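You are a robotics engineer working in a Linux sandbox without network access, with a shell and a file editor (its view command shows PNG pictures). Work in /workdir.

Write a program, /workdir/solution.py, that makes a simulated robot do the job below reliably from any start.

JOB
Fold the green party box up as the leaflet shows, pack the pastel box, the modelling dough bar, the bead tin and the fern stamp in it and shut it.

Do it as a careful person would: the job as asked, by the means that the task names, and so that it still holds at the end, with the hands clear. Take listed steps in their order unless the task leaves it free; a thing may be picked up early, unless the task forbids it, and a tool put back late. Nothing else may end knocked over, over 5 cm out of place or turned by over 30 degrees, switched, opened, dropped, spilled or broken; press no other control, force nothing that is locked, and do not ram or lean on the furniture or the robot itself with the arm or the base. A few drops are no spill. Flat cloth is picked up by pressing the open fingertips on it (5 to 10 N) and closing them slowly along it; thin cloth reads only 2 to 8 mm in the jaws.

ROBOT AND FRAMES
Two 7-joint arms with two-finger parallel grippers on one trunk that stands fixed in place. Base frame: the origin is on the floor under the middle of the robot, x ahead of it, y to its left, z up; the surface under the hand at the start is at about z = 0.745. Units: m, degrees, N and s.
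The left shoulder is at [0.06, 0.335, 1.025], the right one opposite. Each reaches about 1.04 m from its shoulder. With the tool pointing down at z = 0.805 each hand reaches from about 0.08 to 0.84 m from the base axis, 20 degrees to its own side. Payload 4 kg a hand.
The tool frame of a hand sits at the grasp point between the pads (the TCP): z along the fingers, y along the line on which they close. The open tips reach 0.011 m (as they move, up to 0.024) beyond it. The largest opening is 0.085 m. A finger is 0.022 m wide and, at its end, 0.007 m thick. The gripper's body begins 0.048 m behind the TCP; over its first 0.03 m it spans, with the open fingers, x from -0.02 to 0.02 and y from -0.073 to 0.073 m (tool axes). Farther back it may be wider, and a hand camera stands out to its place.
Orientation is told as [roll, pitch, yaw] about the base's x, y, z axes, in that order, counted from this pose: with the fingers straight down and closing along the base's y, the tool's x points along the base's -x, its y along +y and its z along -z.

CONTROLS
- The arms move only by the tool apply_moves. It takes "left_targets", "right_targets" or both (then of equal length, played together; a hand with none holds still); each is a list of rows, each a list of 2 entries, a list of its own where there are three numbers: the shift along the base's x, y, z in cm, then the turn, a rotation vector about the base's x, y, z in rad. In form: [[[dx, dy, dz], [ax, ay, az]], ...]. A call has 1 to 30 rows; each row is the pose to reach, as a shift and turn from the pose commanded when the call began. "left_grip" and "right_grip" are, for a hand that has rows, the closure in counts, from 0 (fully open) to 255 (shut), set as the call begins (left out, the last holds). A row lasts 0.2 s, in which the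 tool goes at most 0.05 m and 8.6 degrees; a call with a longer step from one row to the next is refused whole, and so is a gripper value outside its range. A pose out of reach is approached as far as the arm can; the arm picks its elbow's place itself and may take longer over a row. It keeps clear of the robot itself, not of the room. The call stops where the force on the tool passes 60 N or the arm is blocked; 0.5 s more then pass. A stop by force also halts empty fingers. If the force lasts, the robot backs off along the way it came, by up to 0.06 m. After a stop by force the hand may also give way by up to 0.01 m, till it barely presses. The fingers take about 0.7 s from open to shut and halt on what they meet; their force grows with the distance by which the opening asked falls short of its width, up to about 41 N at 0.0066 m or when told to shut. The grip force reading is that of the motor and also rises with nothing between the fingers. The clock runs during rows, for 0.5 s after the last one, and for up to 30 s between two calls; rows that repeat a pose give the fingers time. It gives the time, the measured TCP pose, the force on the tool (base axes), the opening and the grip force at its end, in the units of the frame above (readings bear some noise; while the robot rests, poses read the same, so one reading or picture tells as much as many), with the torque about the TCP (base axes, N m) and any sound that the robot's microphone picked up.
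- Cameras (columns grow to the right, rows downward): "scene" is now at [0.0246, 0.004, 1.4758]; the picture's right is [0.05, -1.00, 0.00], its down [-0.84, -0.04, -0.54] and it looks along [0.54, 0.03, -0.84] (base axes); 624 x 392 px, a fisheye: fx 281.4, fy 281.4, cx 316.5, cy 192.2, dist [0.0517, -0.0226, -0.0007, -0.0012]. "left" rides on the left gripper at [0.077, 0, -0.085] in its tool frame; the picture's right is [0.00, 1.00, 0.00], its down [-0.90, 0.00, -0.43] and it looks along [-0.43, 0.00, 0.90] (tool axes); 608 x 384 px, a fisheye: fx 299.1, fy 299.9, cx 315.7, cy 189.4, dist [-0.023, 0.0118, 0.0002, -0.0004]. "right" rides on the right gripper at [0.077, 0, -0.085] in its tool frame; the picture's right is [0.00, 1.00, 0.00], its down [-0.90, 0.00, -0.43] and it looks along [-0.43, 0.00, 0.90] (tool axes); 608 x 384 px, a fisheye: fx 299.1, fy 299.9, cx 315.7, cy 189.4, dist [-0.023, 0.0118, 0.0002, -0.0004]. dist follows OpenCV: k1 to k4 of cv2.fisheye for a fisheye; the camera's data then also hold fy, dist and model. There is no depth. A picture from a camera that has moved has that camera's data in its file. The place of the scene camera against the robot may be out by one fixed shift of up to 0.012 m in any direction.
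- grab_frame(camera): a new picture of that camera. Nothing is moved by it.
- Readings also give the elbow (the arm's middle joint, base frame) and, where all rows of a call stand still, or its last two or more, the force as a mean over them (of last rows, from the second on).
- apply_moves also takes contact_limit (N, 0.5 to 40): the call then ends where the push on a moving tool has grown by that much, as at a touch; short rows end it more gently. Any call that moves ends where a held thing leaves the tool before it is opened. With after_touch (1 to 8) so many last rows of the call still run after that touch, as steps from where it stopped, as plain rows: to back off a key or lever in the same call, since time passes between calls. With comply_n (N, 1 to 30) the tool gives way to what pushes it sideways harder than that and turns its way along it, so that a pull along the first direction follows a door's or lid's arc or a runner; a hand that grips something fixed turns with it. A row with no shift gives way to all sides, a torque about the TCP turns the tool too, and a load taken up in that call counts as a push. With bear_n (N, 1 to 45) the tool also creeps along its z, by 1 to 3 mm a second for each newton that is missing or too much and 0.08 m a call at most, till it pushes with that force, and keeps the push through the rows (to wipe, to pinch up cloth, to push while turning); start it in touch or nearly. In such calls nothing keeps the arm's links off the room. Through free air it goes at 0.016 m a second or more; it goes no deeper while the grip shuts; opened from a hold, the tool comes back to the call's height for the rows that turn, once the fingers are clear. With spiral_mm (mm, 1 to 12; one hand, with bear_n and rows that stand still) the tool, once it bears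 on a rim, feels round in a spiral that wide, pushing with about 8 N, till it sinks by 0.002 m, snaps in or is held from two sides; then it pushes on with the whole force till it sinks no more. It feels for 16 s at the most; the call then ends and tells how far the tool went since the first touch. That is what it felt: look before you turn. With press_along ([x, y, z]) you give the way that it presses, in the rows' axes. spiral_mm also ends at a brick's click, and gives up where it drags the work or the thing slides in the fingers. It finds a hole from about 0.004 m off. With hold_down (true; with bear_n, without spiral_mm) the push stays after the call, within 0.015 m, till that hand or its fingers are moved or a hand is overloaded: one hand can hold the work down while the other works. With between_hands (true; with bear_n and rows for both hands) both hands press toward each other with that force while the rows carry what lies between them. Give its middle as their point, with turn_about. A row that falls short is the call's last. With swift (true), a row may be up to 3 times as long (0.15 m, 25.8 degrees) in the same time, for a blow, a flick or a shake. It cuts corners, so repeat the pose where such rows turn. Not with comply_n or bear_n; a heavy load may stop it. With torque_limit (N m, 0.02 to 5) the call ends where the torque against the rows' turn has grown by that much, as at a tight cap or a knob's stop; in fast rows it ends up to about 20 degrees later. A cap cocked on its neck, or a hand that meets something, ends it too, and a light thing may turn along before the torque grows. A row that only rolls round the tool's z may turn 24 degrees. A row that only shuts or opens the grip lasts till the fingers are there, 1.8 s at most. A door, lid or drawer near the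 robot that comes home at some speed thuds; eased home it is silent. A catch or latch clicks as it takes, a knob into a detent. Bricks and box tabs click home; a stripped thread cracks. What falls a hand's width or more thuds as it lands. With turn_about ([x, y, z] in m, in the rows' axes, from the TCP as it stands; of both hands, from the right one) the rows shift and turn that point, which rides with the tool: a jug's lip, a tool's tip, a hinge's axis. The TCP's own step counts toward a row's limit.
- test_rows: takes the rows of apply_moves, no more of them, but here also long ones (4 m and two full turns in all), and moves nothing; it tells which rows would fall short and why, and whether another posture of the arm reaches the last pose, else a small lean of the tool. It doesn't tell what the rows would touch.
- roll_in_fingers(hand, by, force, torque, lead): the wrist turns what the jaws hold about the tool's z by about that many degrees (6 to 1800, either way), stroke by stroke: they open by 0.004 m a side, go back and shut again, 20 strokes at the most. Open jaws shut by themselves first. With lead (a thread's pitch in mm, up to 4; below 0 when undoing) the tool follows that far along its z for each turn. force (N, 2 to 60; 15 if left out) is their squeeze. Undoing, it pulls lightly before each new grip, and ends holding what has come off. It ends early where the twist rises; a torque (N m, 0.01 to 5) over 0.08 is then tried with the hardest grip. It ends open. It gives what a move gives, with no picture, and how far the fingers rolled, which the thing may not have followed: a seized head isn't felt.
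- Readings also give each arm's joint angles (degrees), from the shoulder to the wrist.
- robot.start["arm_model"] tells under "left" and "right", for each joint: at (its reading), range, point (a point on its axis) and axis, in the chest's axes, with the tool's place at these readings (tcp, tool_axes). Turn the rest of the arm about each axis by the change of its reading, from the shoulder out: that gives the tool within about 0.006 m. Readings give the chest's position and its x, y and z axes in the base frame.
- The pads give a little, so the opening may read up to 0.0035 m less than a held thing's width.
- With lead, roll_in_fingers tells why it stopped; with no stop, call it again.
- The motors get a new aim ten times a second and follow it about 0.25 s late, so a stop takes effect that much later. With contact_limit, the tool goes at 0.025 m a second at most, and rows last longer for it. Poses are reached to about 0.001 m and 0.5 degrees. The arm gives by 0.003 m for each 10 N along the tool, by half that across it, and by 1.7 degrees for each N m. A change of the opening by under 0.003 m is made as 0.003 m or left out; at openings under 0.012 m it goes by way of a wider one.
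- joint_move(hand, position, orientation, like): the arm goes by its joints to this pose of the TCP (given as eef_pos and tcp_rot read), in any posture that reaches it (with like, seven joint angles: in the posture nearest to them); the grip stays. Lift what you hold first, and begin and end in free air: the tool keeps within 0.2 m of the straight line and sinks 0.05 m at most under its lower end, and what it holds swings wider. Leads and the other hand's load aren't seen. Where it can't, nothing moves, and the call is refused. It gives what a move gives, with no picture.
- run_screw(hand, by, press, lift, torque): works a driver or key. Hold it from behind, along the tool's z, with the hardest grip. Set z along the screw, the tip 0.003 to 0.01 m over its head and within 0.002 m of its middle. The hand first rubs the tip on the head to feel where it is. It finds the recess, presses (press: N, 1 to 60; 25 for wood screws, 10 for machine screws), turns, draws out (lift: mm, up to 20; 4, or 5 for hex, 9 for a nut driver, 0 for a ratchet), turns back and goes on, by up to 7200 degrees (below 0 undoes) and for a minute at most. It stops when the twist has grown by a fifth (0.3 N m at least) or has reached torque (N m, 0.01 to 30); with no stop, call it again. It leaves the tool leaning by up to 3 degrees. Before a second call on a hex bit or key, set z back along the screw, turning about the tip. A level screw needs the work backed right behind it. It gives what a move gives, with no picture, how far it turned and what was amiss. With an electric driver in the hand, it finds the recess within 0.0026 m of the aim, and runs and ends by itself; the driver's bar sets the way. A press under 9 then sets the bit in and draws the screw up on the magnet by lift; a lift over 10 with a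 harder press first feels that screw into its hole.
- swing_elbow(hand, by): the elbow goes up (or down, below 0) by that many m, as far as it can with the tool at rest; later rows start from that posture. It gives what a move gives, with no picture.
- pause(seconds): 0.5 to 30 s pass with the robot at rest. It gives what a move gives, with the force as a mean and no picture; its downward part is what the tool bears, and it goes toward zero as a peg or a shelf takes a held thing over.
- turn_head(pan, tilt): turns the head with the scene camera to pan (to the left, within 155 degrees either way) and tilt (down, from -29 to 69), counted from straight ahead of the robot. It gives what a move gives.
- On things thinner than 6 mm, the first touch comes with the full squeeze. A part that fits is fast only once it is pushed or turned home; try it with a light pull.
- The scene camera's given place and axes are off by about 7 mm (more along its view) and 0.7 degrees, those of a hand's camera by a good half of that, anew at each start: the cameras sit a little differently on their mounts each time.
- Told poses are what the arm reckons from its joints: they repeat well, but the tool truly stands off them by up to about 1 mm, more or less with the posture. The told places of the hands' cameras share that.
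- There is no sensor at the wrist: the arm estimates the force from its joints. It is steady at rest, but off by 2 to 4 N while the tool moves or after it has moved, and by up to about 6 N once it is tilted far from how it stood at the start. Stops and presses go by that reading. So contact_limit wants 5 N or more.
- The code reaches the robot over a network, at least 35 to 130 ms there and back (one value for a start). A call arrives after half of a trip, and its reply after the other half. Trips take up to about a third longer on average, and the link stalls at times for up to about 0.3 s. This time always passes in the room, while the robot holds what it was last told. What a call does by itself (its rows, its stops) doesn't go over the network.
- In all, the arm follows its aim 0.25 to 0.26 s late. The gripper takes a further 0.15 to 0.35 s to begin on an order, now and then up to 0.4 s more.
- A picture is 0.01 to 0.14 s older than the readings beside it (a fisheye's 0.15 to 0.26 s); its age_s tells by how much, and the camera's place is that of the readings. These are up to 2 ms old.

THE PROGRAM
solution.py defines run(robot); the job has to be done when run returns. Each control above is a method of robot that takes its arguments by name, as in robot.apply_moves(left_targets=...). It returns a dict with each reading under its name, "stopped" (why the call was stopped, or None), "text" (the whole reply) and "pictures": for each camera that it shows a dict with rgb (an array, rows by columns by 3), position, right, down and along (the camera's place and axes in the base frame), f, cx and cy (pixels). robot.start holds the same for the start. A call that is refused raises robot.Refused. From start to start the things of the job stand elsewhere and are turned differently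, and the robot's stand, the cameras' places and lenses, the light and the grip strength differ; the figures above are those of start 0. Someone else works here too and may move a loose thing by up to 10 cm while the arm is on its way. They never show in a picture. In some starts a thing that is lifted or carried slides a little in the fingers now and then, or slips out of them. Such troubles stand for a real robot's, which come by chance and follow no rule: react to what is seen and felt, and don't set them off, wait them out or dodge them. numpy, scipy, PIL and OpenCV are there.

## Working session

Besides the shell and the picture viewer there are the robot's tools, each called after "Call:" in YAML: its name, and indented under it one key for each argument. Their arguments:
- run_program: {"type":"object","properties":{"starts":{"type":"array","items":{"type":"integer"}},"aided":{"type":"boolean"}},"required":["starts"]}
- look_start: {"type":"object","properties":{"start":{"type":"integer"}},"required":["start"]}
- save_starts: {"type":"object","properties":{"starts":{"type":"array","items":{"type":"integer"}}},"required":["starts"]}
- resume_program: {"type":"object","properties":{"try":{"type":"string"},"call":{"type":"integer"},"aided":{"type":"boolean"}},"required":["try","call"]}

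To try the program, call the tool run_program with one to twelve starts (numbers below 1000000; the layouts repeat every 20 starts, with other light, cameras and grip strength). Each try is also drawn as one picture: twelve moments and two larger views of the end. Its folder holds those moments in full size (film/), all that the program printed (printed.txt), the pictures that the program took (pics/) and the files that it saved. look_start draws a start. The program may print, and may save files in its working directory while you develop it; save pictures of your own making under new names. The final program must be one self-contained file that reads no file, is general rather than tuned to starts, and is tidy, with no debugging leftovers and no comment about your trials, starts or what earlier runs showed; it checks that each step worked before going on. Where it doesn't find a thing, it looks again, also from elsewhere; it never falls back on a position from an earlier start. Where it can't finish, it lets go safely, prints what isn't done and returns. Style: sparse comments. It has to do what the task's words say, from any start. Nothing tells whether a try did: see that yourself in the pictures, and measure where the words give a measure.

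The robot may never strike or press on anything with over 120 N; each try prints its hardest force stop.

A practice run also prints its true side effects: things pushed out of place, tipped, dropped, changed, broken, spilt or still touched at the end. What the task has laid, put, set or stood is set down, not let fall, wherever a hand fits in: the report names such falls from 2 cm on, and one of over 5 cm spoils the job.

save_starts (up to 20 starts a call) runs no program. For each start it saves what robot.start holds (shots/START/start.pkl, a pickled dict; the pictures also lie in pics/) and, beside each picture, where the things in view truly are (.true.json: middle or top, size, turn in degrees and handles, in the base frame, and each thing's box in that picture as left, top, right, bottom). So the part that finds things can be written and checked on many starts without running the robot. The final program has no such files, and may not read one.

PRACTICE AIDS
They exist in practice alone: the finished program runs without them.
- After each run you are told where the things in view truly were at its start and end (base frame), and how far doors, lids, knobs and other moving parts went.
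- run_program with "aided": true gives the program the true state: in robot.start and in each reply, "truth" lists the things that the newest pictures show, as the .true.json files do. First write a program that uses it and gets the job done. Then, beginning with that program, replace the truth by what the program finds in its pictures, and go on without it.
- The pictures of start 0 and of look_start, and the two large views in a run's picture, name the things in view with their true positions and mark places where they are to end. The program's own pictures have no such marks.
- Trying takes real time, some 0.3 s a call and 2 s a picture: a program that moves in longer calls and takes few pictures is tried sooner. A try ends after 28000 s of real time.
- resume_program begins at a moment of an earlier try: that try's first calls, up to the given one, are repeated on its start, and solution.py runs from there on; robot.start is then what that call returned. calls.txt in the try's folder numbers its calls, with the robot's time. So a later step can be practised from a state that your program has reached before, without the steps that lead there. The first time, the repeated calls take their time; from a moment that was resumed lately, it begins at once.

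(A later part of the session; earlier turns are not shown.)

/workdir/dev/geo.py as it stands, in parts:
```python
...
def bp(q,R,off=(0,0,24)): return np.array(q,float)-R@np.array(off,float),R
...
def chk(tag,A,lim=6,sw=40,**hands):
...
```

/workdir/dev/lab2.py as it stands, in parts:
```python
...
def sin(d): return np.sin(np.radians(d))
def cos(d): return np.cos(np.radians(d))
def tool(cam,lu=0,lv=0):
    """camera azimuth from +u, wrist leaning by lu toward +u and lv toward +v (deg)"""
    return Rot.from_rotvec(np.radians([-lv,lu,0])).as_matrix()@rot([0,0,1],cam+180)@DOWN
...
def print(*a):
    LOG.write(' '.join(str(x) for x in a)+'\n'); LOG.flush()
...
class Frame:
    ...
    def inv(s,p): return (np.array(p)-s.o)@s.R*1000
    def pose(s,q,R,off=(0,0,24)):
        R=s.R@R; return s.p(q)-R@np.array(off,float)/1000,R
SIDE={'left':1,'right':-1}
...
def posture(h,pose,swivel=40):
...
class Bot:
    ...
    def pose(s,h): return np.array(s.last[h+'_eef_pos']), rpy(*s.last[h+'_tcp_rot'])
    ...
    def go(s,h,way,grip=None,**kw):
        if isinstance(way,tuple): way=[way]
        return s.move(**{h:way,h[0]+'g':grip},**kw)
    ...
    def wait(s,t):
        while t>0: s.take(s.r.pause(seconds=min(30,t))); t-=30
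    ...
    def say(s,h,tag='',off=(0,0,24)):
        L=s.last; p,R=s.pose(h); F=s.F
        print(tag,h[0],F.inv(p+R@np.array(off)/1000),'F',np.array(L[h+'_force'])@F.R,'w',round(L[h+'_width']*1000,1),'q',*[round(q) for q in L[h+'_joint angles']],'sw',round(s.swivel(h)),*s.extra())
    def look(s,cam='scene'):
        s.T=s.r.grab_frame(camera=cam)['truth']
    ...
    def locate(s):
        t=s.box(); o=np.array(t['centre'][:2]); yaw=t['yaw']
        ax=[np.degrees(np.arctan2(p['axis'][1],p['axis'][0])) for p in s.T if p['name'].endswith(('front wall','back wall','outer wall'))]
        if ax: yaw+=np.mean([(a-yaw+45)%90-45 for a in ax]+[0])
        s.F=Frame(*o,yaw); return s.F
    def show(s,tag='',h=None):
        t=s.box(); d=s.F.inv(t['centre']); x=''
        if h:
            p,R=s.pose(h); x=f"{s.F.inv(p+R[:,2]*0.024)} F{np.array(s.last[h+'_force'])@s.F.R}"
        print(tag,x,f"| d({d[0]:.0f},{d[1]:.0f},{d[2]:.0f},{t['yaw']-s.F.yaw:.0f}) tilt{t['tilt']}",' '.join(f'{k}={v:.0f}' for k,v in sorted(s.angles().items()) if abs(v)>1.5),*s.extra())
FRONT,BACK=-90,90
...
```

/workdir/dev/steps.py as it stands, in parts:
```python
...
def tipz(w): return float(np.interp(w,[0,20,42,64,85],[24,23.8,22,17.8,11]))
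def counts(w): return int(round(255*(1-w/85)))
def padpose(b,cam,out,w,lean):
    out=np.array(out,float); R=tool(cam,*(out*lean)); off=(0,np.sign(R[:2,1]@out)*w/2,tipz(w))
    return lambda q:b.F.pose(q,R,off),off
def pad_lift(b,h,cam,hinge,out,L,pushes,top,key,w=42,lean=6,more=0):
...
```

```bash
cd /workdir
cat > /tmp/e1.py <<'E'
exec(open('/workdir/dev/geo.py').read())
def earpt(k,e,th,phi=81,r=44,h=16,rho=11):
    up=np.array([0,e*cos(phi),sin(phi)]); n=np.array([0,-e*sin(phi),cos(phi)]); o=np.array([k,0,0.])
    d=cos(th)*o+sin(th)*n; m=-sin(th)*o+cos(th)*n
    return np.array([95*k,61.5*e,1.5])+up*h+d*r-m*(rho+1.5)
for k,h,g in((1,'right','left'),(-1,'left','right')):
  s='r' if k>0 else 'l'
  for th,lu,lv in((-10,45,0),(0,45,0),(30,42,-5),(60,38,-10),(90,35,-15),(120,35,-20),(155,35,-25)):
    A={'F':81,'B':80,s+'be':max(th,0)}
    chk(f'{s}be {th}',A,**{h:(bp(earpt(k,1,th),tool(FRONT,k*lu,lv),(0,0,18)),0),g:(bp((-40*k,0,3),tool(FRONT,0,-5),O),85)})
  for th,lu,lv in((-10,30,-10),(0,30,-10),(30,30,-10),(60,30,-10),(90,30,-10),(120,30,-5),(155,30,0)):
    A={'F':81,'B':80,s+'be':85,s+'fe':max(th,0)}
    chk(f'{s}fe {th}',A,**{h:(bp(earpt(k,-1,th),tool(FRONT,k*lu,lv),(0,0,18)),0),g:(bp((-40*k,0,3),tool(FRONT,0,-5),O),85)})
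E
python3 /tmp/e1.py
```

```text
rbe -10 | r: rbe/pad+1:3 rbe/fing+1:5 rbe/pad-1:5 [y0.13 d=0.485 q4=99 q6=20 q7=-173] [y0.25 d=0.522 q4=91 q6=17 q7=174] [y0.33 d=0.657 q4=54 q6=46 q7=174] | l: lo/fing+1:6 | hands 117
rbe 0 | r: rbe/pad+1:-1 rbe/fing+1:-1 rbe/pad-1:-1 rbe/fing-1:2 ro/pad-1:5 [y0.13 d=0.477 q4=101 q6=19 q7=-173] [y0.25 d=0.514 q4=92 q6=16 q7=174] [y0.33 d=0.649 q4=57 q6=44 q7=175] | l: lo/fing+1:6 | hands 115
rbe 30 | r: rbe/pad+1:-1 rbe/fing+1:-1 rbe/pad-1:0 [y0.13 d=0.431 q4=110 q6=7 q7=178] | l: lo/fing+1:6 | hands 104
rbe 60 | r: rbe/pad+1:-1 rbe/fing+1:-1 rbe/pad-1:3 | l: lo/fing+1:6 | hands 86
rbe 90 | r: rbe/pad+1:1 rbe/fing+1:-0 | l: lo/fing+1:6 | hands 65
rbe 120 | r: rbe/pad+1:-1 rbe/fing+1:0 rbe/pad-1:3 | l: lo/fing+1:6 | hands 43
rbe 155 | r: rbe/pad+1:-1 rbe/fing+1:4 rbe/pad-1:-1 | l: lo/fing+1:6 | hands 20
rfe -10 | r:  | l: lo/fing+1:6 | hands 111
rfe 0 | r: rfe/pad+1:-0 rfe/fing+1:3 rfe/pad-1:-0 rfe/fing-1:3 | l: lo/fing+1:6 | hands 110
rfe 30 | r: rfe/pad+1:-1 rfe/fing+1:-1 rfe/pad-1:0 ro/pad-1:6 | l: lo/fing+1:6 | hands 100
rfe 60 | r: rfe/pad+1:-1 rfe/fing+1:-1 rfe/pad-1:3 | l: lo/fing+1:6 | hands 85
rfe 90 | r: rfe/pad+1:2 rfe/fing+1:-1 | l: lo/fing+1:6 | hands 64
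rfe 120 | r: rfe/pad+1:-1 rfe/fing+1:-1 rfe/pad-1:3 | l: lo/fing+1:6 | hands 41
rfe 155 | r: rfe/pad+1:-1 rfe/fing+1:0 rfe/pad-1:-1 rfe/fing-1:6 | l: lo/fing+1:6 | hands 19
lbe -10 | l: lbe/pad+1:5 lbe/pad-1:3 lbe/fing-1:5 | r: ro/fing-1:6 | hands 117
lbe 0 | l: lbe/pad+1:-1 lbe/fing+1:2 lbe/pad-1:-1 lbe/fing-1:-1 lo/pad+1:5 | r: ro/fing-1:6 | hands 115
lbe 30 | l: lbe/pad+1:0 lbe/pad-1:-1 lbe/fing-1:-1 | r: ro/fing-1:6 | hands 104
lbe 60 | l: lbe/pad+1:3 lbe/pad-1:-1 lbe/fing-1:-1 | r: ro/fing-1:6 | hands 86
lbe 90 | l: lbe/pad-1:1 lbe/fing-1:-0 [y0.13 d=0.343 q4=127 q6=6 q7=175] | r: ro/fing-1:6 | hands 65
lbe 120 | l: lbe/pad+1:3 lbe/pad-1:-1 lbe/fing-1:0 | r: ro/fing-1:6 | hands 43
lbe 155 | l: lbe/pad+1:-1 lbe/pad-1:-1 lbe/fing-1:4 | r: ro/fing-1:6 | hands 20
lfe -10 | l: [y0.33 d=0.306 q4=133 q6=20 q7=-175] | r: ro/fing-1:6 | hands 111
lfe 0 | l: lfe/pad+1:-0 lfe/fing+1:3 lfe/pad-1:-0 lfe/fing-1:3 [y0.33 d=0.314 q4=132 q6=21 q7=-173] | r: ro/fing-1:6 | hands 110
lfe 30 | l: lfe/pad+1:0 lfe/pad-1:-1 lfe/fing-1:-1 lo/pad+1:6 [y0.33 d=0.333 q4=129 q6=23 q7=-172] | r: ro/fing-1:6 | hands 100
lfe 60 | l: lfe/pad+1:3 lfe/pad-1:-1 lfe/fing-1:-1 [y0.33 d=0.343 q4=127 q6=23 q7=-174] | r: ro/fing-1:6 | hands 85
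lfe 90 | l: lfe/pad-1:2 lfe/fing-1:-1 [y0.25 d=0.366 q4=122 q6=25 q7=-173] [y0.33 d=0.343 q4=127 q6=21 q7=-179] | r: ro/fing-1:6 | hands 64
lfe 120 | l: lfe/pad+1:3 lfe/pad-1:-1 lfe/fing-1:-1 [y0.25 d=0.380 q4=120 q6=29 q7=-179] [y0.33 d=0.358 q4=124 q6=26 q7=176] | r: ro/fing-1:6 | hands 41
lfe 155 | l: lfe/pad+1:-1 lfe/fing+1:6 lfe/pad-1:-1 lfe/fing-1:0 [y0.25 d=0.383 q4=119 q6=32 q7=176] [y0.33 d=0.362 q4=123 q6=29 q7=172] | r: ro/fing-1:6 | hands 19
```

```bash
cd /workdir; cat > /tmp/e2.py <<'E'
exec(open('/tmp/e1.py').read().split("for k,h,g")[0])
for k,h in((1,'right'),(-1,'left')):
  for F in (Frame(.45,.15,-90),Frame(.45,.3,-90),Frame(.45,.3,-65)):
    for cam in (FRONT,-90+k*30,-90-k*30,90+k*90):
      s=''
      for sw in (0,20,40,60,80):
        q,e=posture(h,F.pose(earpt(k,1,0),tool(cam,k*42,0)),sw)
        s+=' | '+' '.join('%4d'%x for x in q[4:])
      print(h[0],F.o[1],F.yaw,'%4d'%cam,s)
E
python3 /tmp/e2.py
```

```text
r 0.15 -90  -90  |  -72   42 -133 |  -50   27 -147 |   -3   19  173 |   45   25  131 |   70   40  114
r 0.15 -90  -60  |  -72   42 -103 |  -50   27 -117 |   -3   19 -156 |   45   25  161 |   70   40  144
r 0.15 -90 -120  |  -72   42 -163 |  -50   27 -177 |   -3   19  143 |   45   25  101 |   70   40   84
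r 0.15 -90  180  |  -72   42  136 |  -50   27  122 |   -3   19   83 |   45   25   41 |   70   40   24
r 0.3 -90  -90  |  -72   37 -149 |  -46   23 -165 |    5   17  153 |   52   25  116 |   75   39  103
r 0.3 -90  -60  |  -72   37 -119 |  -46   23 -135 |    5   17 -176 |   52   25  146 |   75   39  133
r 0.3 -90 -120  |  -72   37 -179 |  -46   23  164 |    5   17  123 |   52   25   86 |   75   39   73
r 0.3 -90  180  |  -72   37  120 |  -46   23  104 |    5   17   63 |   52   25   26 |   75   39   13
r 0.3 -65  -90  |  -44   71 -167 |  -23   67 -173 |   -2   65  178 |   19   66  171 |   40   70  164
r 0.3 -65  -60  |  -44   71 -137 |  -23   67 -143 |   -2   65 -151 |   19   66 -158 |   40   70 -165
r 0.3 -65 -120  |  -44   71  162 |  -23   67  156 |   -2   65  148 |   19   66  141 |   40   70  134
r 0.3 -65  180  |  -44   71  102 |  -23   67   96 |   -2   65   88 |   19   66   81 |   40   70   74
l 0.15 -90  -90  |  -46   59 -124 |  -25   49 -140 |    0   45 -163 |   26   49  174 |   47   59  158
l 0.15 -90 -120  |  -46   59  -94 |  -25   49 -110 |    0   45 -133 |   26   49 -155 |   47   59 -171
l 0.15 -90  -60  |  -46   59 -154 |  -25   49 -170 |    0   45  166 |   26   49  144 |   47   59  128
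l 0.15 -90    0  |  -46   59  145 |  -25   49  129 |    0   45  106 |   26   49   84 |   47   59   68
l 0.3 -90  -90  |  -35   72 -124 |  -16   66 -138 |    4   64 -154 |   24   68 -169 |   41   76  177
l 0.3 -90 -120  |  -35   72  -94 |  -16   66 -108 |    4   64 -124 |   24   68 -139 |   41   76 -152
l 0.3 -90  -60  |  -35   72 -154 |  -16   66 -168 |    4   64  175 |   24   68  160 |   41   76  147
l 0.3 -90    0  |  -35   72  145 |  -16   66  131 |    4   64  115 |   24   68  100 |   41   76   87
l 0.3 -65  -90  |  -49   54 -117 |  -28   42 -135 |    0   38 -162 |   29   43  170 |   50   54  152
l 0.3 -65 -120  |  -49   54  -87 |  -28   42 -105 |    0   38 -132 |   29   43 -159 |   50   54 -177
l 0.3 -65  -60  |  -49   54 -147 |  -28   42 -165 |    0   38  167 |   29   43  140 |   50   54  122
l 0.3 -65    0  |  -49   54  152 |  -28   42  134 |    0   38  107 |   29   43   80 |   50   54   62
```

```bash
cd /workdir; cat > /tmp/e3.py <<'E'
exec(open('/tmp/e1.py').read().split("for k,h,g")[0])
FR[:]=[Frame(.45,.15,-90),Frame(.45,.25,-100),Frame(.45,.33,-70)]
for k,h,g in((1,'right','left'),(-1,'left','right')):
  s='r' if k>0 else 'l'; cam=-90-k*55
  for th,lu,lv in((-10,30,5),(0,30,5),(30,30,0),(60,28,-5),(90,25,-10),(120,25,-15),(155,25,-20)):
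    A={'F':81,'B':80,s+'be':max(th,0)}
    chk(f'{s}be {th}',A,lim=10,**{h:(bp(earpt(k,1,th),tool(cam,k*lu,lv),(0,0,18)),0),g:(bp((-35*k,0,3),tool(FRONT,0,-5),O),85)})
  for th,lu,lv in((-10,25,-10),(0,25,-10),(30,25,-10),(60,25,-10),(90,25,-10),(120,25,-5),(155,25,0)):
    A={'F':81,'B':80,s+'be':85,s+'fe':max(th,0)}
    chk(f'{s}fe {th}',A,lim=10,**{h:(bp(earpt(k,-1,th),tool(-90-k*20,k*lu,lv),(0,0,18)),0),g:(bp((-35*k,0,3),tool(FRONT,0,-5),O),85)})
E
python3 /tmp/e3.py | sed -E 's/ [lr][bf]e\/(pad|fing)[-+]1:-?[0-9]+//g; s/ [lr]o\/(pad|fing)[-+]1:-?[0-9]+//g'
```

```text
rbe -10 | r: rbe/knu-1:9 [y0.33 d=0.731 q4=13 q6=81 q7=109] | l: | hands 106
rbe 0 | r: | l: | hands 106
rbe 30 | r: | l: | hands 99
rbe 60 | r: rw/knu+1:2 | l: | hands 82
rbe 90 | r: | l: | hands 60
rbe 120 | r: | l: | hands 39
rbe 155 | r: | l: | hands 25
rfe -10 | r: rfe/knu+1:9 | l: | hands 99
rfe 0 | r: | l: | hands 98
rfe 30 | r: | l: | hands 91
rfe 60 | r: | l: | hands 75
rfe 90 | r: | l: | hands 53
rfe 120 | r: | l: | hands 29
rfe 155 | r: | l: | hands 8
lbe -10 | l: lbe/knu+1:9 | r: [y0.33 d=0.728 q4=16 q6=83 q7=135] | hands 106
lbe 0 | l: | r: [y0.33 d=0.728 q4=16 q6=83 q7=135] | hands 106
lbe 30 | l: | r: [y0.33 d=0.728 q4=16 q6=83 q7=135] | hands 99
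lbe 60 | l: lw/knu-1:2 | r: [y0.33 d=0.728 q4=16 q6=83 q7=135] | hands 82
lbe 90 | l: | r: [y0.33 d=0.728 q4=16 q6=83 q7=135] | hands 60
lbe 120 | l: | r: [y0.33 d=0.728 q4=16 q6=83 q7=135] | hands 39
lbe 155 | l: | r: [y0.33 d=0.728 q4=16 q6=83 q7=135] | hands 25
lfe -10 | l: lfe/knu-1:9 [y0.25 d=0.367 q4=122 q6=32 q7=173] | r: [y0.33 d=0.728 q4=16 q6=83 q7=135] | hands 99
lfe 0 | l: [y0.25 d=0.374 q4=121 q6=32 q7=173] | r: [y0.33 d=0.728 q4=16 q6=83 q7=135] | hands 98
lfe 30 | l: [y0.25 d=0.392 q4=118 q6=34 q7=173] | r: [y0.33 d=0.728 q4=16 q6=83 q7=135] | hands 91
lfe 60 | l: [y0.25 d=0.400 q4=116 q6=34 q7=171] | r: [y0.33 d=0.728 q4=16 q6=83 q7=135] | hands 75
lfe 90 | l: | r: [y0.33 d=0.728 q4=16 q6=83 q7=135] | hands 53
lfe 120 | l: | r: [y0.33 d=0.728 q4=16 q6=83 q7=135] | hands 29
lfe 155 | l: | r: [y0.33 d=0.728 q4=16 q6=83 q7=135] | hands 8
```

```bash
cd /workdir; cat >> dev/steps.py <<'E'
def earpt(k,e,th,phi=81,r=44,h=16,rho=11):
    up=np.array([0,e*cos(phi),sin(phi)]); n=np.array([0,-e*sin(phi),cos(phi)]); o=np.array([k,0,0.])
    d=cos(th)*o+sin(th)*n; m=-sin(th)*o+cos(th)*n
    return np.array([95*k,61.5*e,1.5])+up*h+d*r-m*(rho+1.5)
def ear(b,h,e,tops=((150,0),)):
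    k=-SIDE[h]; F=b.F; phi=b.A['B' if e>0 else 'F']
    def P(th,r=44,up=0):
        lu,lv=(np.interp(th,[30,90],[30,25]),np.interp(th,[0,60,155],[5,-10,-20])) if e>0 else (22,np.interp(th,[90,155],[-10,-3]))
        return F.pose(earpt(k,e,th,phi,r)+[0,0,up],tool(-90-k*(55 if e>0 else 40),k*lu,lv),(0,0,18))
    if e>0: b.go(h,[P(-12,95,90),P(-12,95),P(-15,46)],grip=255,step=30)
    else: b.go(h,[P(-15,46,90),P(-15,46)],grip=255,step=30)
    t=0
    for top,w in tops:
        for mid in (30,60,90,120):
            if t<mid: b.go(h,[P(x) for x in range(t,mid+1,10)],step=6); b.show(mid,h); t=mid
        b.go(h,[P(x) for x in np.linspace(t,top,5)],step=6); b.show(top,h)
        if w: b.wait(w); b.show('held',h)
        b.go(h,[P(x) for x in np.linspace(top,65,8)],step=12); b.show('free',h); t=121
        if (top,w)!=tops[-1]: b.go(h,[P(x) for x in (80,100,120)],step=10)
    b.go(h,[P(65,60,5),P(50,80,90)],step=20)
E
cat dev/lab2.py dev/steps.py > solution.py; cat >> solution.py <<'E'
def run(robot):
    b=Bot(robot); b.look(); F=b.locate(); b.show()
    b.up('right',70)
    b.go('right',F.pose((170,-90,130),tool(-145,25,0)))
    ear(b,'right',1,((140,0),(155,0),(165,0)))
    b.look()
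    ear(b,'right',-1,((140,0),(155,0),(165,0)))
    b.look(); b.look('left'); b.look('right');b.show()
E
```

```text
(no output)
```

Call:
resume_program:
  try: "021_start19"
  call: 82
  aided: true

```text
start 19: the program ran to its end; ended at 302 s after 35 calls; force stops 0; side effects: party box is still touched; picture: runs/022_start19/film.png
truly, at the start (base frame, m): green party box middle [0.453, 0.192, 0.746], turned -84.0 degrees; pastel box middle [0.511, -0.138, 0.762], turned -13.0 degrees; green party box inside top [0.457, 0.193, 0.748], turned -84.0 degrees; modelling dough bar middle [0.599, -0.16, 0.763], turned -20.0 degrees; bead tin middle [0.483, -0.226, 0.762], turned -21.0 degrees; fern stamp middle [0.572, -0.252, 0.763], turned -10.0 degrees; green party box right back ear middle [0.555, 0.08, 0.746], turned to 0.0 degrees (shut 90.0, open 0.0); green party box back wall middle [0.543, 0.202, 0.746], turned to -0.0 degrees (shut 90.0, open 0.0); green party box right outer wall middle [0.467, 0.065, 0.746], turned to 0.0 degrees (shut 90.0, open 0.0); green party box right wall top middle [0.471, 0.032, 0.746], turned to 0.0 degrees (shut 90.0, open 0.0); green party box right lid wing middle [0.645, 0.104, 0.746], turned to 0.0 degrees (shut 90.0, open 0.0); green party box lid middle [0.632, 0.212, 0.746], turned to -0.0 degrees (shut 90.0, open 0.0); green party box right inner wall middle [0.474, 0.0, 0.746], turned to 0.0 degrees (shut 90.0, open 0.0); green party box right front ear middle [0.377, 0.061, 0.746], turned to -0.0 degrees (shut 90.0, open 0.0); green party box front wall middle [0.363, 0.182, 0.746], turned to 0.0 degrees (shut 90.0, open 0.0); green party box left back ear middle [0.528, 0.324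, 0.746], turned to 0.0 degrees (shut 90.0, open 0.0)
truly, at the end (base frame, m): green party box middle [0.459, 0.192, 0.746], turned -81.0 degrees; pastel box middle [0.511, -0.138, 0.762], turned -13.0 degrees; green party box inside top [0.463, 0.192, 0.748], turned -81.0 degrees; modelling dough bar middle [0.599, -0.16, 0.763], turned -20.0 degrees; bead tin middle [0.483, -0.226, 0.762], turned -21.0 degrees; fern stamp middle [0.572, -0.252, 0.763], turned -10.0 degrees; green party box back wall middle [0.53, 0.203, 0.774], turned to 69.0 degrees (shut 90.0, open 0.0); green party box left outer wall middle [0.44, 0.318, 0.747], turned to 0.5 degrees (shut 90.0, open 0.0); green party box front wall middle [0.39, 0.181, 0.774], turned to 72.4 degrees (shut 90.0, open 0.0); green party box left back ear middle [0.512, 0.324, 0.773], turned to -0.8 degrees (shut 90.0, open 0.0); green party box left front ear middle [0.371, 0.302, 0.773], turned to -1.1 degrees (shut 90.0, open 0.0); green party box left wall top middle [0.435, 0.351, 0.747], turned to -0.0 degrees (shut 90.0, open 0.0); green party box right front ear middle [0.43, 0.091, 0.782], turned to 89.2 degrees (shut 90.0, open 0.0); green party box right lid wing middle [0.563, 0.106, 0.865], turned to 50.8 degrees (shut 90.0, open 0.0); green party box right back ear middle [0.52, 0.102, 0.783], turned to 84.0 degrees (shut 90.0, open 0.0); green party box right wall top middle [0.484, 0.033, 0.747], turned to -0.0 degrees (shut 90.0, open 0.0)
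truly, parts that move: green party box right back ear turns from 90 (shut) to 0 (open) degrees: 0 at the start, -8.2 to 157.5 on the way, 84 at the end; green party box back wall turns from 90 (shut) to 0 (open) degrees: -0 at the start, -0 to 138.7 on the way, 69 at the end; green party box right outer wall turns from 90 (shut) to 0 (open) degrees: 0 at the start, 0 to 1.8 on the way, 0 at the end; green party box right wall top turns from 90 (shut) to 0 (open) degrees: 0 at the start, 0 to 0 on the way, -0 at the end; green party box right lid wing turns from 90 (shut) to 0 (open) degrees: 0 at the start, 0 to 100.9 on the way, 50.8 at the end; green party box lid turns from 90 (shut) to 0 (open) degrees: -0 at the start, -11 to 9.8 on the way, 0.2 at the end; green party box right inner wall turns from 90 (shut) to 0 (open) degrees: 0 at the start, 0 to 0 on the way, -0 at the end; green party box right front ear turns from 90 (shut) to 0 (open) degrees: -0 at the start, -3.7 to 166.1 on the way, 89.2 at the end
```

```bash
cd /workdir; ./L
```

```text
/workdir/runs/022_start19/
  | d(0,0,1,-0) tilt0 B=80 F=81
30 [135.8  53.6  14. ] F[-0.7  2.2 -0.5] | d(0,0,1,-0) tilt0 B=80 F=81 rbe=32
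60 [131.3  35.8  16. ] F[ 9.4  1.6 -0.3] | d(-1,1,2,1) tilt0 B=86 F=81 rbe=53 rw=12
90 [104.9  22.3  18.9] F[ 3.4 -0.1 -0.4] | d(-1,1,1,1) tilt0 B=78 F=81 rbe=91 rw=71
120 [80.1 22.  19.5] F[0.8 1.1 0.4] | d(-1,1,1,1) tilt0 B=79 F=81 rbe=118 rw=101
140 [67.5 29.5 18.3] F[ 0.9 -0.1 -0.2] | d(-1,1,1,1) tilt0 B=71 F=81 rbe=133 rw=51
free [121.8  31.5  18.3] F[-1.3  0.5  0.3] | d(-1,1,1,1) tilt0 B=71 F=81 rbe=71 rw=51
155 [57.8 37.2 17. ] F[ 0.8 -0.6  0.2] | d(-1,1,1,1) tilt0 B=70 F=81 rbe=147 rw=51
free [122.3  31.2  18.1] F[-0.8  0.5  0.5] | d(-1,1,1,1) tilt0 B=70 F=81 rbe=78 rw=51
165 [53.5 42.7 16.1] F[ 0.4 -0.1  1. ] | d(-1,1,1,1) tilt0 B=69 F=81 rbe=158 rw=51
free [121.4  30.8  18.6] F[-0.4  0.1 -1.2] | d(-1,1,1,1) tilt0 B=69 F=81 rbe=84 rw=51
30 [136.6 -52.5  13.9] F[-1.2 -3.3 -0.9] | d(-1,1,1,1) tilt0 B=69 F=82 rbe=84 rfe=29
60 [125.2 -31.3  16.6] F[ 1.6 -0.6  0.1] | d(-1,1,1,1) tilt0 B=69 F=84 rbe=84 rfe=57
90 [104.7 -19.   18.9] F[1.6 0.5 1.3] | d(-1,1,1,1) tilt0 B=69 F=83 rbe=84 rfe=92
120 [ 81.  -19.1  19.1] F[-0.1  0.3 -0.2] | d(-1,1,1,1) tilt0 B=69 F=80 rbe=84 rfe=123
140 [ 66.4 -26.4  17.5] F[0.9 1.  1.1] | d(-1,1,1,1) tilt0 B=69 F=78 rbe=84 rfe=144
free [122.1 -28.8  17.4] F[-1.5  0.1 -0.4] | d(-1,1,1,1) tilt0 B=69 F=77 rbe=84 rfe=74
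155 [ 58.6 -33.6  16.1] F[1.8 1.4 1. ] | d(-1,1,1,1) tilt0 B=69 F=74 rbe=84 rfe=157
free [123.1 -29.   17.6] F[-0.5  1.5  1.4] | d(-1,1,1,1) tilt0 B=69 F=74 rbe=84 rfe=82
165 [ 53.7 -39.7  15.3] F[1.7 2.3 1.5] | d(-1,1,1,1) tilt0 B=69 F=72 rbe=84 rfe=166
free [122.9 -29.   17.2] F[-1.8  1.   0.3] | d(-1,1,1,1) tilt0 B=69 F=72 rbe=84 rfe=89
  | d(-1,1,1,1) tilt0 B=69 F=72 rbe=84 rfe=89 rw=51
```

```bash
cd /workdir; cat >> dev/steps.py <<'E'
def side(b,h):
    k=-SIDE[h]; s=h[0]; F=b.F
    b.go(h,F.pose((k*200,0,140),tool(FRONT,k*6)),grip=128); b.look()
    arc=pad_lift(b,h,FRONT,(k*98.3,0),(k,0),122.7,(4,7,10),60,s+'o',more=2); F=b.F
    b.go(h,[arc(t) for t in range(56,20,-6)],step=15)
    def fing(u,z,w,lean,y):
        R=tool(FRONT,k*lean); return F.pose((k*u,0,z),R,(0,np.sign(R[0,1])*k*y,tipz(w)))
    w=55; back=lambda u,z,lean=15:fing(u,z,w,lean,-w/2-6.5)
    b.go(h,[back(200,80,6),back(235,70,6),back(235,30,10)],grip=counts(w),step=20); b.show('under',h)
    b.go(h,[back(98.3+108*cos(t)+1.5,108*sin(t)) for t in range(20,91,7)],step=10); b.show(90,h)
    for a,c in((90,120),(120,150),(150,175)):
        b.go(h,[back(97+48*cos(t)+1.5*sin(t),63+48*sin(t)-1.5*cos(t)) for t in np.linspace(a,c,5)],step=6); b.show(c,h)
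    outer=lambda z,w,lean:fing(100.5,z,w,lean,w/2)
    for z,w,lean in((45,50,15),(30,46,12),(24,36,8),(20,26,4),(18,17,0)):
        b.go(h,outer(z,w,lean),grip=counts(w),step=4); b.show('z%d w%d'%(z,w),h)
    b.go(h,[outer(18,10,0)]*2,grip=255); b.show('shut',h); b.say(h)
    b.go(h,[outer(18,10,0)]*2,grip=counts(30)); b.show('open',h)
    b.up(h,100,step=15); b.show('up',h)
E
cat dev/lab2.py dev/steps.py > solution.py; cat >> solution.py <<'E'
def run(robot):
    b=Bot(robot); b.look(); F=b.locate(); b.show()
    side(b,'right')
    b.look(); b.look('left'); b.look('right');b.show()
E
tail -5 runs/022_start19/calls.txt
```

```text
113 299.5 s apply_moves
114 301.3 s apply_moves
115 301.4 s grab_frame
116 301.6 s grab_frame
117 301.8 s grab_frame
```

View /workdir/runs/022_start19/film.png

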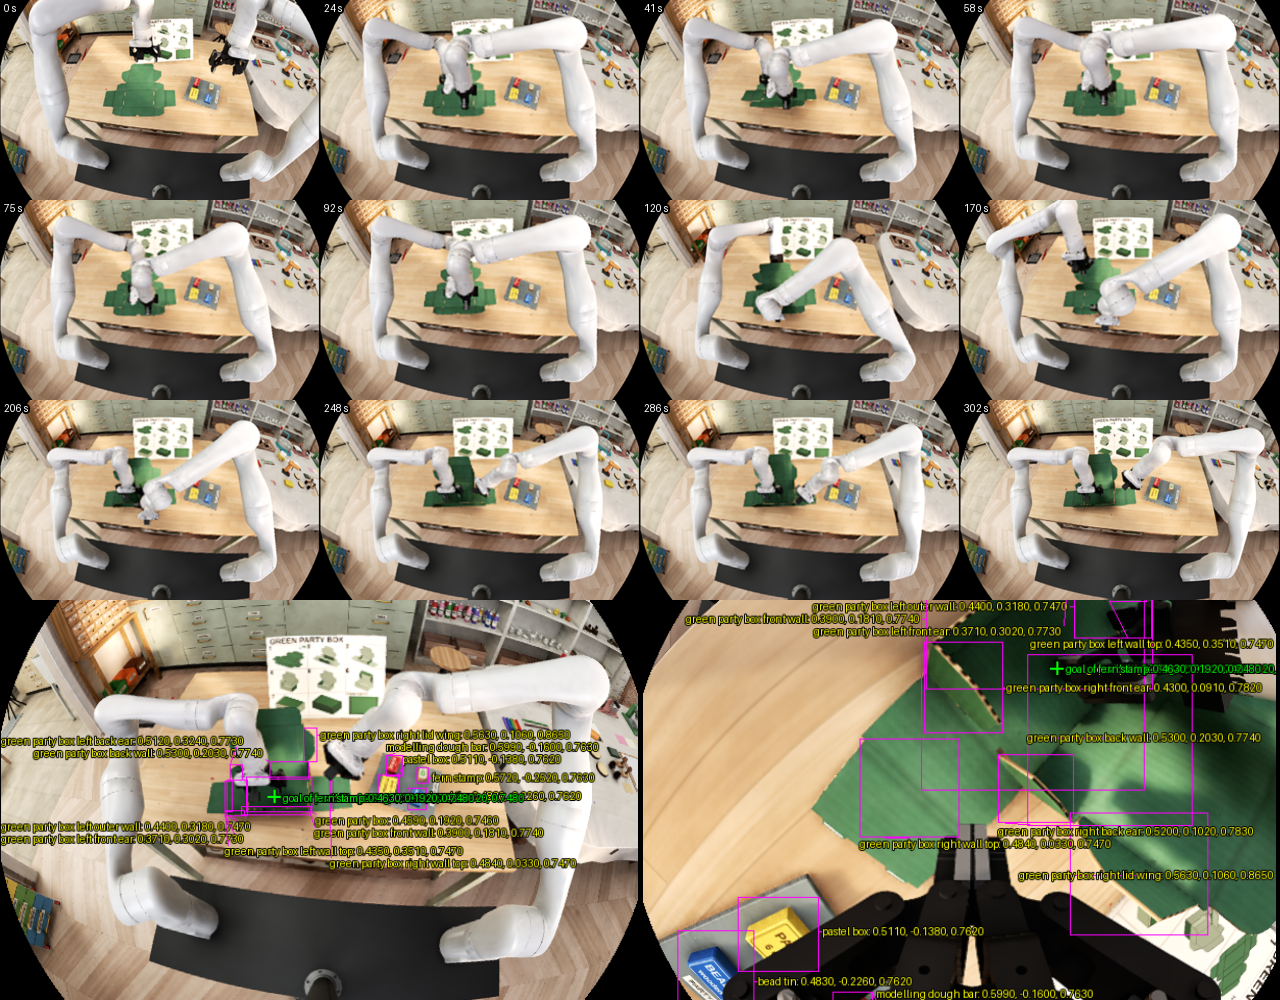

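```bash
cd /workdir; sed -i 's/b.go(h,F.pose((k\*200,0,140),tool(FRONT,k\*6)),grip=128); b.look()/b.go(h,F.pose((k*190,0,140),tool(FRONT,k*6)),grip=128); b.look(h)/' dev/steps.py solution.py; grep -n "k\*190" solution.py
```

```text
223:    b.go(h,F.pose((k*190,0,140),tool(FRONT,k*6)),grip=128); b.look(h)
```

Call:
resume_program:
  try: "022_start19"
  call: 114
  aided: true

```text
start 19: the program crashed; ended at 327 s after 15 calls; force stops 0; side effects: party box is still touched; picture: runs/023_start19/film.png
truly, at the start (base frame, m): green party box middle [0.453, 0.192, 0.746], turned -84.0 degrees; pastel box middle [0.511, -0.138, 0.762], turned -13.0 degrees; green party box inside top [0.457, 0.193, 0.748], turned -84.0 degrees; modelling dough bar middle [0.599, -0.16, 0.763], turned -20.0 degrees; bead tin middle [0.483, -0.226, 0.762], turned -21.0 degrees; fern stamp middle [0.572, -0.252, 0.763], turned -10.0 degrees; green party box right back ear middle [0.555, 0.08, 0.746], turned to 0.0 degrees (shut 90.0, open 0.0); green party box back wall middle [0.543, 0.202, 0.746], turned to -0.0 degrees (shut 90.0, open 0.0); green party box right outer wall middle [0.467, 0.065, 0.746], turned to 0.0 degrees (shut 90.0, open 0.0); green party box right wall top middle [0.471, 0.032, 0.746], turned to 0.0 degrees (shut 90.0, open 0.0); green party box right lid wing middle [0.645, 0.104, 0.746], turned to 0.0 degrees (shut 90.0, open 0.0); green party box lid middle [0.632, 0.212, 0.746], turned to -0.0 degrees (shut 90.0, open 0.0); green party box right inner wall middle [0.474, 0.0, 0.746], turned to 0.0 degrees (shut 90.0, open 0.0); green party box right front ear middle [0.377, 0.061, 0.746], turned to -0.0 degrees (shut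 90.0, open 0.0); green party box front wall middle [0.363, 0.182, 0.746], turned to 0.0 degrees (shut 90.0, open 0.0); green party box left back ear middle [0.528, 0.324, 0.746], turned to 0.0 degrees (shut 90.0, open 0.0)
truly, at the end (base frame, m): green party box middle [0.459, 0.192, 0.746], turned -81.0 degrees; pastel box middle [0.511, -0.138, 0.762], turned -13.0 degrees; green party box inside top [0.463, 0.193, 0.748], turned -81.0 degrees; modelling dough bar middle [0.599, -0.16, 0.763], turned -20.0 degrees; bead tin middle [0.483, -0.226, 0.762], turned -21.0 degrees; fern stamp middle [0.572, -0.252, 0.763], turned -10.0 degrees; green party box back wall middle [0.53, 0.203, 0.774], turned to 69.0 degrees (shut 90.0, open 0.0); green party box left outer wall middle [0.439, 0.319, 0.747], turned to 0.5 degrees (shut 90.0, open 0.0); green party box front wall middle [0.39, 0.181, 0.774], turned to 72.4 degrees (shut 90.0, open 0.0); green party box right inner wall middle [0.489, 0.002, 0.752], turned to 3.2 degrees (shut 90.0, open 0.0); green party box left back ear middle [0.511, 0.324, 0.773], turned to -0.7 degrees (shut 90.0, open 0.0); green party box left front ear middle [0.371, 0.302, 0.773], turned to -1.1 degrees (shut 90.0, open 0.0); green party box right wall top middle [0.484, 0.033, 0.747], turned to 6.4 degrees (shut 90.0, open 0.0); green party box left wall top middle [0.434, 0.351, 0.747], turned to -0.0 degrees (shut 90.0, open 0.0); green party box right outer wall middle [0.479, 0.066, 0.747], turned to 0.1 degrees (shut 90.0, open 0.0); green party box right back ear middle [0.52, 0.103, 0.783], turned to 83.9 degrees (shut 90.0, open 0.0)
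truly, parts that move: green party box right back ear turns from 90 (shut) to 0 (open) degrees: 0 at the start, -0.8 to 157.5 on the way, 83.9 at the end; green party box back wall turns from 90 (shut) to 0 (open) degrees: -0 at the start, -0 to 86.4 on the way, 69 at the end; green party box right outer wall turns from 90 (shut) to 0 (open) degrees: 0 at the start, 0 to 11.5 on the way, 0.1 at the end; green party box right wall top turns from 90 (shut) to 0 (open) degrees: 0 at the start, 0 to 24.1 on the way, 6.4 at the end; green party box right lid wing turns from 90 (shut) to 0 (open) degrees: 0 at the start, 0 to 100.9 on the way, 50.8 at the end; green party box lid turns from 90 (shut) to 0 (open) degrees: -0 at the start, -0.5 to 0.2 on the way, -0.5 at the end; green party box right inner wall turns from 90 (shut) to 0 (open) degrees: 0 at the start, -0.7 to 17.5 on the way, 3.2 at the end; green party box right front ear turns from 90 (shut) to 0 (open) degrees: -0 at the start, -1.2 to 166.1 on the way, 89.1 at the end
Traceback (most recent call last):
  File "solution.py", line 241, in run
    side(b,'right')
    ~~~~^^^^^^^^^^^
  File "solution.py", line 225, in side
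    b.go(h,[arc(t) for t in range(56,20,-6)],step=15)
            ~~~^^^
TypeError: 'NoneType' object is not callable
```

```bash
cd /workdir; ./L
```

```text
/workdir/runs/023_start19/
  | d(0,0,1,0) tilt0 B=69 F=72 rbe=84 rfe=89 rw=51
push 4 r [220.4   0.5   1. ] F [ 7.2 -0.5  5. ] w 42.8 q 2 68 -65 88 63 63 109 sw 58
24 [186.6   0.7  49. ] F[ 4.1 -1.1  0.8] | d(0,0,1,0) tilt0 B=69 F=72 rbe=84 rfe=89 ri=12 ro=12 rt=12
 r [207.7   0.5  48.9] F [ 4.1 -1.1  0.8] w 42.8 q 3 64 -68 85 58 67 111 sw 58
push 7 r [219.9   0.8   0.8] F [ 9.9 -1.1  4.4] w 43.3 q 2 68 -65 88 63 63 109 sw 58
24 [184.5   0.7  48.6] F[ 5.9 -0.8  2.4] | d(0,0,1,0) tilt0 B=69 F=72 rbe=84 rfe=89 ri=14 ro=9 rt=17
 r [205.6   0.6  48.6] F [ 5.9 -0.8  2.4] w 42.8 q 3 64 -68 85 59 67 111 sw 58
push 10 r [219.4   0.    0.8] F [13.1 -5.1  6.1] w 43.5 q 3 68 -65 88 63 63 109 sw 58
24 [180.9   0.4  48.2] F[ 4.9 -0.5  0.4] | d(0,0,1,0) tilt0 B=69 F=72 rbe=84 rfe=89 ri=18 ro=4 rt=24
 r [202.    0.3  48.1] F [ 4.9 -0.5  0.4] w 42.8 q 4 64 -68 85 58 67 111 sw 58
```

```bash
cd /workdir; python3 - <<'E'
s=open('dev/steps.py').read()
s=s.replace("""    arc=pad_lift(b,h,FRONT,(k*98.3,0),(k,0),122.7,(4,7,10),60,s+'o',more=2); F=b.F
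    b.go(h,[arc(t) for t in range(56,20,-6)],step=15)
""","""    F=b.locate(); P,off=padpose(b,FRONT,(k,0),42,6); at=lambda r,z:P((k*(98.3+r),0,z)); L=122.7
    b.go(h,[at(L+8,50),at(L+8,12)]); b.go(h,[at(L+8,-0.5),at(L-4,-0.5)],step=3); b.say(h,'push',off)
    p,R=b.pose(h); L=abs(F.inv(p+R@np.array(off)/1000)[0])-98.3+0.5; print('L',L)
    rad=lambda t:L-np.interp(t,[0,10,24,45,85],[4,3.5,2.5,2.5,12])
    arc=lambda t:at(rad(t)*cos(t)+1.5*sin(t),rad(t)*sin(t)-0.5)
    b.go(h,[arc(t) for t in range(2,26,2)],step=8); b.show(24,h)
    b.go(h,[arc(t) for t in range(28,50,4)],step=12); b.show(48,h)
    b.go(h,[arc(t) for t in range(52,86,4)],step=12); b.show(84,h)
    b.go(h,[arc(t) for t in range(78,40,-6)],step=15); b.show('down',h)
""")
s=s.replace("b.go(h,[back(200,80,6),back(235,70,6),back(235,30,10)],grip=counts(w),step=20); b.show('under',h)","b.go(h,[back(160,125,6),back(215,110,6),back(215,55,10)],grip=counts(w),step=20); b.show('under',h)")
s=s.replace("108*cos(t)+1.5,108*sin(t)) for t in range(20,91,7)]","105*cos(t)+1.5,105*sin(t)) for t in range(34,91,7)]")
open('dev/steps.py','w').write(s)
E
cat dev/lab2.py dev/steps.py > solution.py; cat >> solution.py <<'E'
def run(robot):
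    b=Bot(robot); b.look(); F=b.locate(); b.show()
    side(b,'right')
    b.look(); b.look('left'); b.look('right');b.show()
E
```

```text
(no output)
```

Call:
resume_program:
  try: "022_start19"
  call: 114
  aided: true

```text
start 19: the program ran to its end; ended at 343 s after 25 calls; force stops 0; side effects: party box is still touched; picture: runs/024_start19/film.png
truly, at the start (base frame, m): green party box middle [0.453, 0.192, 0.746], turned -84.0 degrees; pastel box middle [0.511, -0.138, 0.762], turned -13.0 degrees; green party box inside top [0.457, 0.193, 0.748], turned -84.0 degrees; modelling dough bar middle [0.599, -0.16, 0.763], turned -20.0 degrees; bead tin middle [0.483, -0.226, 0.762], turned -21.0 degrees; fern stamp middle [0.572, -0.252, 0.763], turned -10.0 degrees; green party box right back ear middle [0.555, 0.08, 0.746], turned to 0.0 degrees (shut 90.0, open 0.0); green party box back wall middle [0.543, 0.202, 0.746], turned to -0.0 degrees (shut 90.0, open 0.0); green party box right outer wall middle [0.467, 0.065, 0.746], turned to 0.0 degrees (shut 90.0, open 0.0); green party box right wall top middle [0.471, 0.032, 0.746], turned to 0.0 degrees (shut 90.0, open 0.0); green party box right lid wing middle [0.645, 0.104, 0.746], turned to 0.0 degrees (shut 90.0, open 0.0); green party box lid middle [0.632, 0.212, 0.746], turned to -0.0 degrees (shut 90.0, open 0.0); green party box right inner wall middle [0.474, 0.0, 0.746], turned to 0.0 degrees (shut 90.0, open 0.0); green party box right front ear middle [0.377, 0.061, 0.746], turned to -0.0 degrees (shut 90.0, open 0.0); green party box front wall middle [0.363, 0.182, 0.746], turned to 0.0 degrees (shut 90.0, open 0.0); green party box left back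 ear middle [0.528, 0.324, 0.746], turned to 0.0 degrees (shut 90.0, open 0.0)
truly, at the end (base frame, m): green party box middle [0.459, 0.192, 0.746], turned -81.0 degrees; pastel box middle [0.511, -0.138, 0.762], turned -13.0 degrees; green party box inside top [0.463, 0.192, 0.748], turned -81.0 degrees; modelling dough bar middle [0.599, -0.16, 0.763], turned -20.0 degrees; bead tin middle [0.483, -0.226, 0.762], turned -21.0 degrees; fern stamp middle [0.572, -0.252, 0.763], turned -10.0 degrees; green party box back wall middle [0.53, 0.203, 0.774], turned to 69.5 degrees (shut 90.0, open 0.0); green party box left outer wall middle [0.44, 0.318, 0.747], turned to 0.5 degrees (shut 90.0, open 0.0); green party box front wall middle [0.389, 0.181, 0.774], turned to 71.8 degrees (shut 90.0, open 0.0); green party box right lid wing middle [0.562, 0.105, 0.865], turned to 50.7 degrees (shut 90.0, open 0.0); green party box left back ear middle [0.511, 0.323, 0.773], turned to -0.7 degrees (shut 90.0, open 0.0); green party box left front ear middle [0.371, 0.302, 0.773], turned to -1.0 degrees (shut 90.0, open 0.0); green party box right front ear middle [0.43, 0.091, 0.782], turned to 89.2 degrees (shut 90.0, open 0.0); green party box right back ear middle [0.52, 0.1, 0.782], turned to 79.9 degrees (shut 90.0, open 0.0); green party box left wall top middle [0.435, 0.351, 0.747], turned to -0.0 degrees (shut 90.0, open 0.0); green party box lid middle [0.562, 0.207, 0.858], turned to -0.5 degrees (shut 90.0, open 0.0)
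truly, parts that move: green party box right back ear turns from 90 (shut) to 0 (open) degrees: 0 at the start, 0 to 84 on the way, 79.9 at the end; green party box back wall turns from 90 (shut) to 0 (open) degrees: -0 at the start, -0 to 69.5 on the way, 69.5 at the end; green party box right outer wall turns from 90 (shut) to 0 (open) degrees: 0 at the start, 0 to 0.4 on the way, 0.4 at the end; green party box right wall top turns from 90 (shut) to 0 (open) degrees: 0 at the start, -0.5 to 0 on the way, -0.5 at the end; green party box right lid wing turns from 90 (shut) to 0 (open) degrees: 0 at the start, 0 to 50.8 on the way, 50.7 at the end; green party box lid turns from 90 (shut) to 0 (open) degrees: -0 at the start, -0.5 to -0 on the way, -0.5 at the end; green party box right inner wall turns from 90 (shut) to 0 (open) degrees: 0 at the start, -0.3 to 0 on the way, -0.3 at the end; green party box right front ear turns from 90 (shut) to 0 (open) degrees: -0 at the start, -0 to 90 on the way, 89.2 at the end
```

```bash
cd /workdir; ./L
```

```text
/workdir/runs/024_start19/
  | d(0,0,1,0) tilt0 B=69 F=72 rbe=84 rfe=89 rw=51
push r [220.4   0.5   1. ] F [ 7.2 -0.5  5. ] w 42.8 q 2 68 -65 88 63 63 109 sw 58
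L 122.57990768068798
24 [187.2  -0.3  49. ] F[-0.1  0.  -0.1] | d(0,0,1,0) tilt0 B=69 F=72 rbe=84 rfe=89
48 [157.9   0.   88.7] F[ 0.5 -0.8 -0.1] | d(0,0,1,0) tilt0 B=69 F=72 rbe=84 rfe=89 rw=51
84 [ 89.8   0.1 110.4] F[ 1.3 -0.5  0.7] | d(0,0,1,0) tilt0 B=69 F=72 rbe=84 rfe=89 rw=51
down [167.5   0.   80.2] F[-1.1 -0.3 -0.3] | d(0,0,1,0) tilt0 B=69 F=72 rbe=84 rfe=89
under [247.8  -0.6  44.9] F[-0.8  0.3  0.7] | d(0,0,1,0) tilt0 B=69 F=72
90 [131.2   0.5  92.3] F[ 1.4 -0.6  0.9] | d(0,0,1,0) tilt0 B=69 F=72 rbe=84 rfe=89 rw=51
120 [105.4   0.3  92.1] F[0.9 0.4 1.1] | d(0,0,1,0) tilt0 B=69 F=72 rbe=84 rfe=89 rw=51
150 [88.2 -0.5 75.8] F[0.7 1.2 2.1] | d(0,0,1,0) tilt0 B=69 F=72 rbe=84 rfe=89 rw=51
175 [80.7  0.2 56.1] F[-1.  -2.1  1.8] | d(0,0,1,0) tilt0 B=69 F=72 rbe=84 rfe=89 rw=51
z45 w50 [75.5 -0.2 48.1] F[ 0.4 -0.8  0.2] | d(0,0,1,0) tilt0 B=69 F=72 rbe=84 rfe=89 rw=51
z30 w46 [76.6 -0.1 32.4] F[0.8 0.9 0.5] | d(0,0,1,0) tilt0 B=69 F=72 rbe=84 rfe=89 rw=51
z24 w36 [82.5  0.3 25.8] F[-0.8 -2.2  1.1] | d(0,0,1,0) tilt0 B=69 F=72 rbe=81 rfe=89 rw=51
z20 w26 [86.5 -0.  21.2] F[ 0.4 -0.9 -0.4] | d(0,0,1,0) tilt0 B=69 F=72 rbe=82 rfe=89
z18 w17 [91.8  0.1 18.4] F[-1.  -0.7  0.7] | d(0,0,1,0) tilt0 B=70 F=72 rbe=80 rfe=89
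shut [95.2  0.4 18.4] F[-2.4  1.8  0.6] | d(0,0,1,0) tilt0 B=70 F=72 rbe=80 rfe=90
 r [95.2  0.4 18.4] F [-2.4  1.8  0.6] w 2.8 q 20 69 -62 71 60 73 107 sw 57
open [94.9 -1.  18.6] F[-1.2 -0.3  1.1] | d(0,0,1,0) tilt0 B=70 F=72 rbe=80 rfe=89
up [ 94.4  -0.8 118.9] F[-0.5 -0.8  0. ] | d(0,0,1,0) tilt0 B=70 F=72 rbe=80 rfe=89 rw=51
  | d(0,0,1,0) tilt0 B=70 F=72 rbe=80 rfe=89 rw=51
```

```bash
cd /workdir; python3 - <<'E'
s=open('dev/steps.py').read()
a=s.index("def side(b,h):"); c=s.index("    def fing(")
s=s[:a]+"""def prise(b,h,cam,hinge,out,L,bite,top,w=42,lean=6):
    hinge,out=np.array(hinge,float),np.array(out,float); F=b.F
    P,off=padpose(b,cam,out,w,lean); at=lambda r,z:P((*(hinge+out*r),z))
    def now():
        p,R=b.pose(h); q=F.inv(p+R@np.array(off)/1000); return (q[:2]-hinge)@out,q[2]
    b.go(h,[at(L+7,50),at(L+7,10)],grip=counts(w)); b.go(h,at(L+7,-1),step=4); b.say(h,'table',off); z0=now()[1]
    b.go(h,[at(L+7,z0+.2),at(L-bite[0],z0+.2)],step=3); b.say(h,'push',off); L1=now()[0]; print('L',L1)
    rad=lambda t:L1-np.interp(t,[0,10,top],bite)
    arc=lambda t:at(rad(t)*cos(t),z0+.2+(L1-2)*sin(t))
    b.go(h,[arc(0)]+[arc(t) for t in range(2,22,2)],step=8); b.show(20,h)
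    b.go(h,[arc(t) for t in range(24,top+1,4)],step=12); b.show(top,h)
    b.go(h,[arc(t) for t in range(top-6,top//2,-6)]+[at(L+7,L*sin(top/2)),at(L+7,7)],step=15); b.show('rest',h)
    return at
def side(b,h):
    k=-SIDE[h]; s=h[0]; F=b.F
    b.go(h,F.pose((k*190,0,140),tool(FRONT,k*6)),grip=128); b.look(h); F=b.locate(); L=122.7
    at=prise(b,h,FRONT,(k*98.3,0),(k,0),L,(4,4.5,5),44)
    arc=lambda t:at((L-10)*cos(t)+1.5*sin(t),(L-10)*sin(t))
    b.go(h,[at(L-7,7)]+[arc(t) for t in range(8,46,4)],step=10); b.show(44,h)
    b.go(h,[arc(t) for t in range(48,86,4)],step=12); b.show(84,h)
    b.go(h,[arc(t) for t in range(78,40,-6)],step=15); b.show('down',h)
"""+s[c:]
open('dev/steps.py','w').write(s)
E
cat dev/lab2.py dev/steps.py > solution.py; cat >> solution.py <<'E'
def run(robot):
    b=Bot(robot); b.look(); F=b.locate(); b.show()
    side(b,'right')
    b.look(); b.look('left'); b.look('right');b.show()
E
```

```text
(no output)
```

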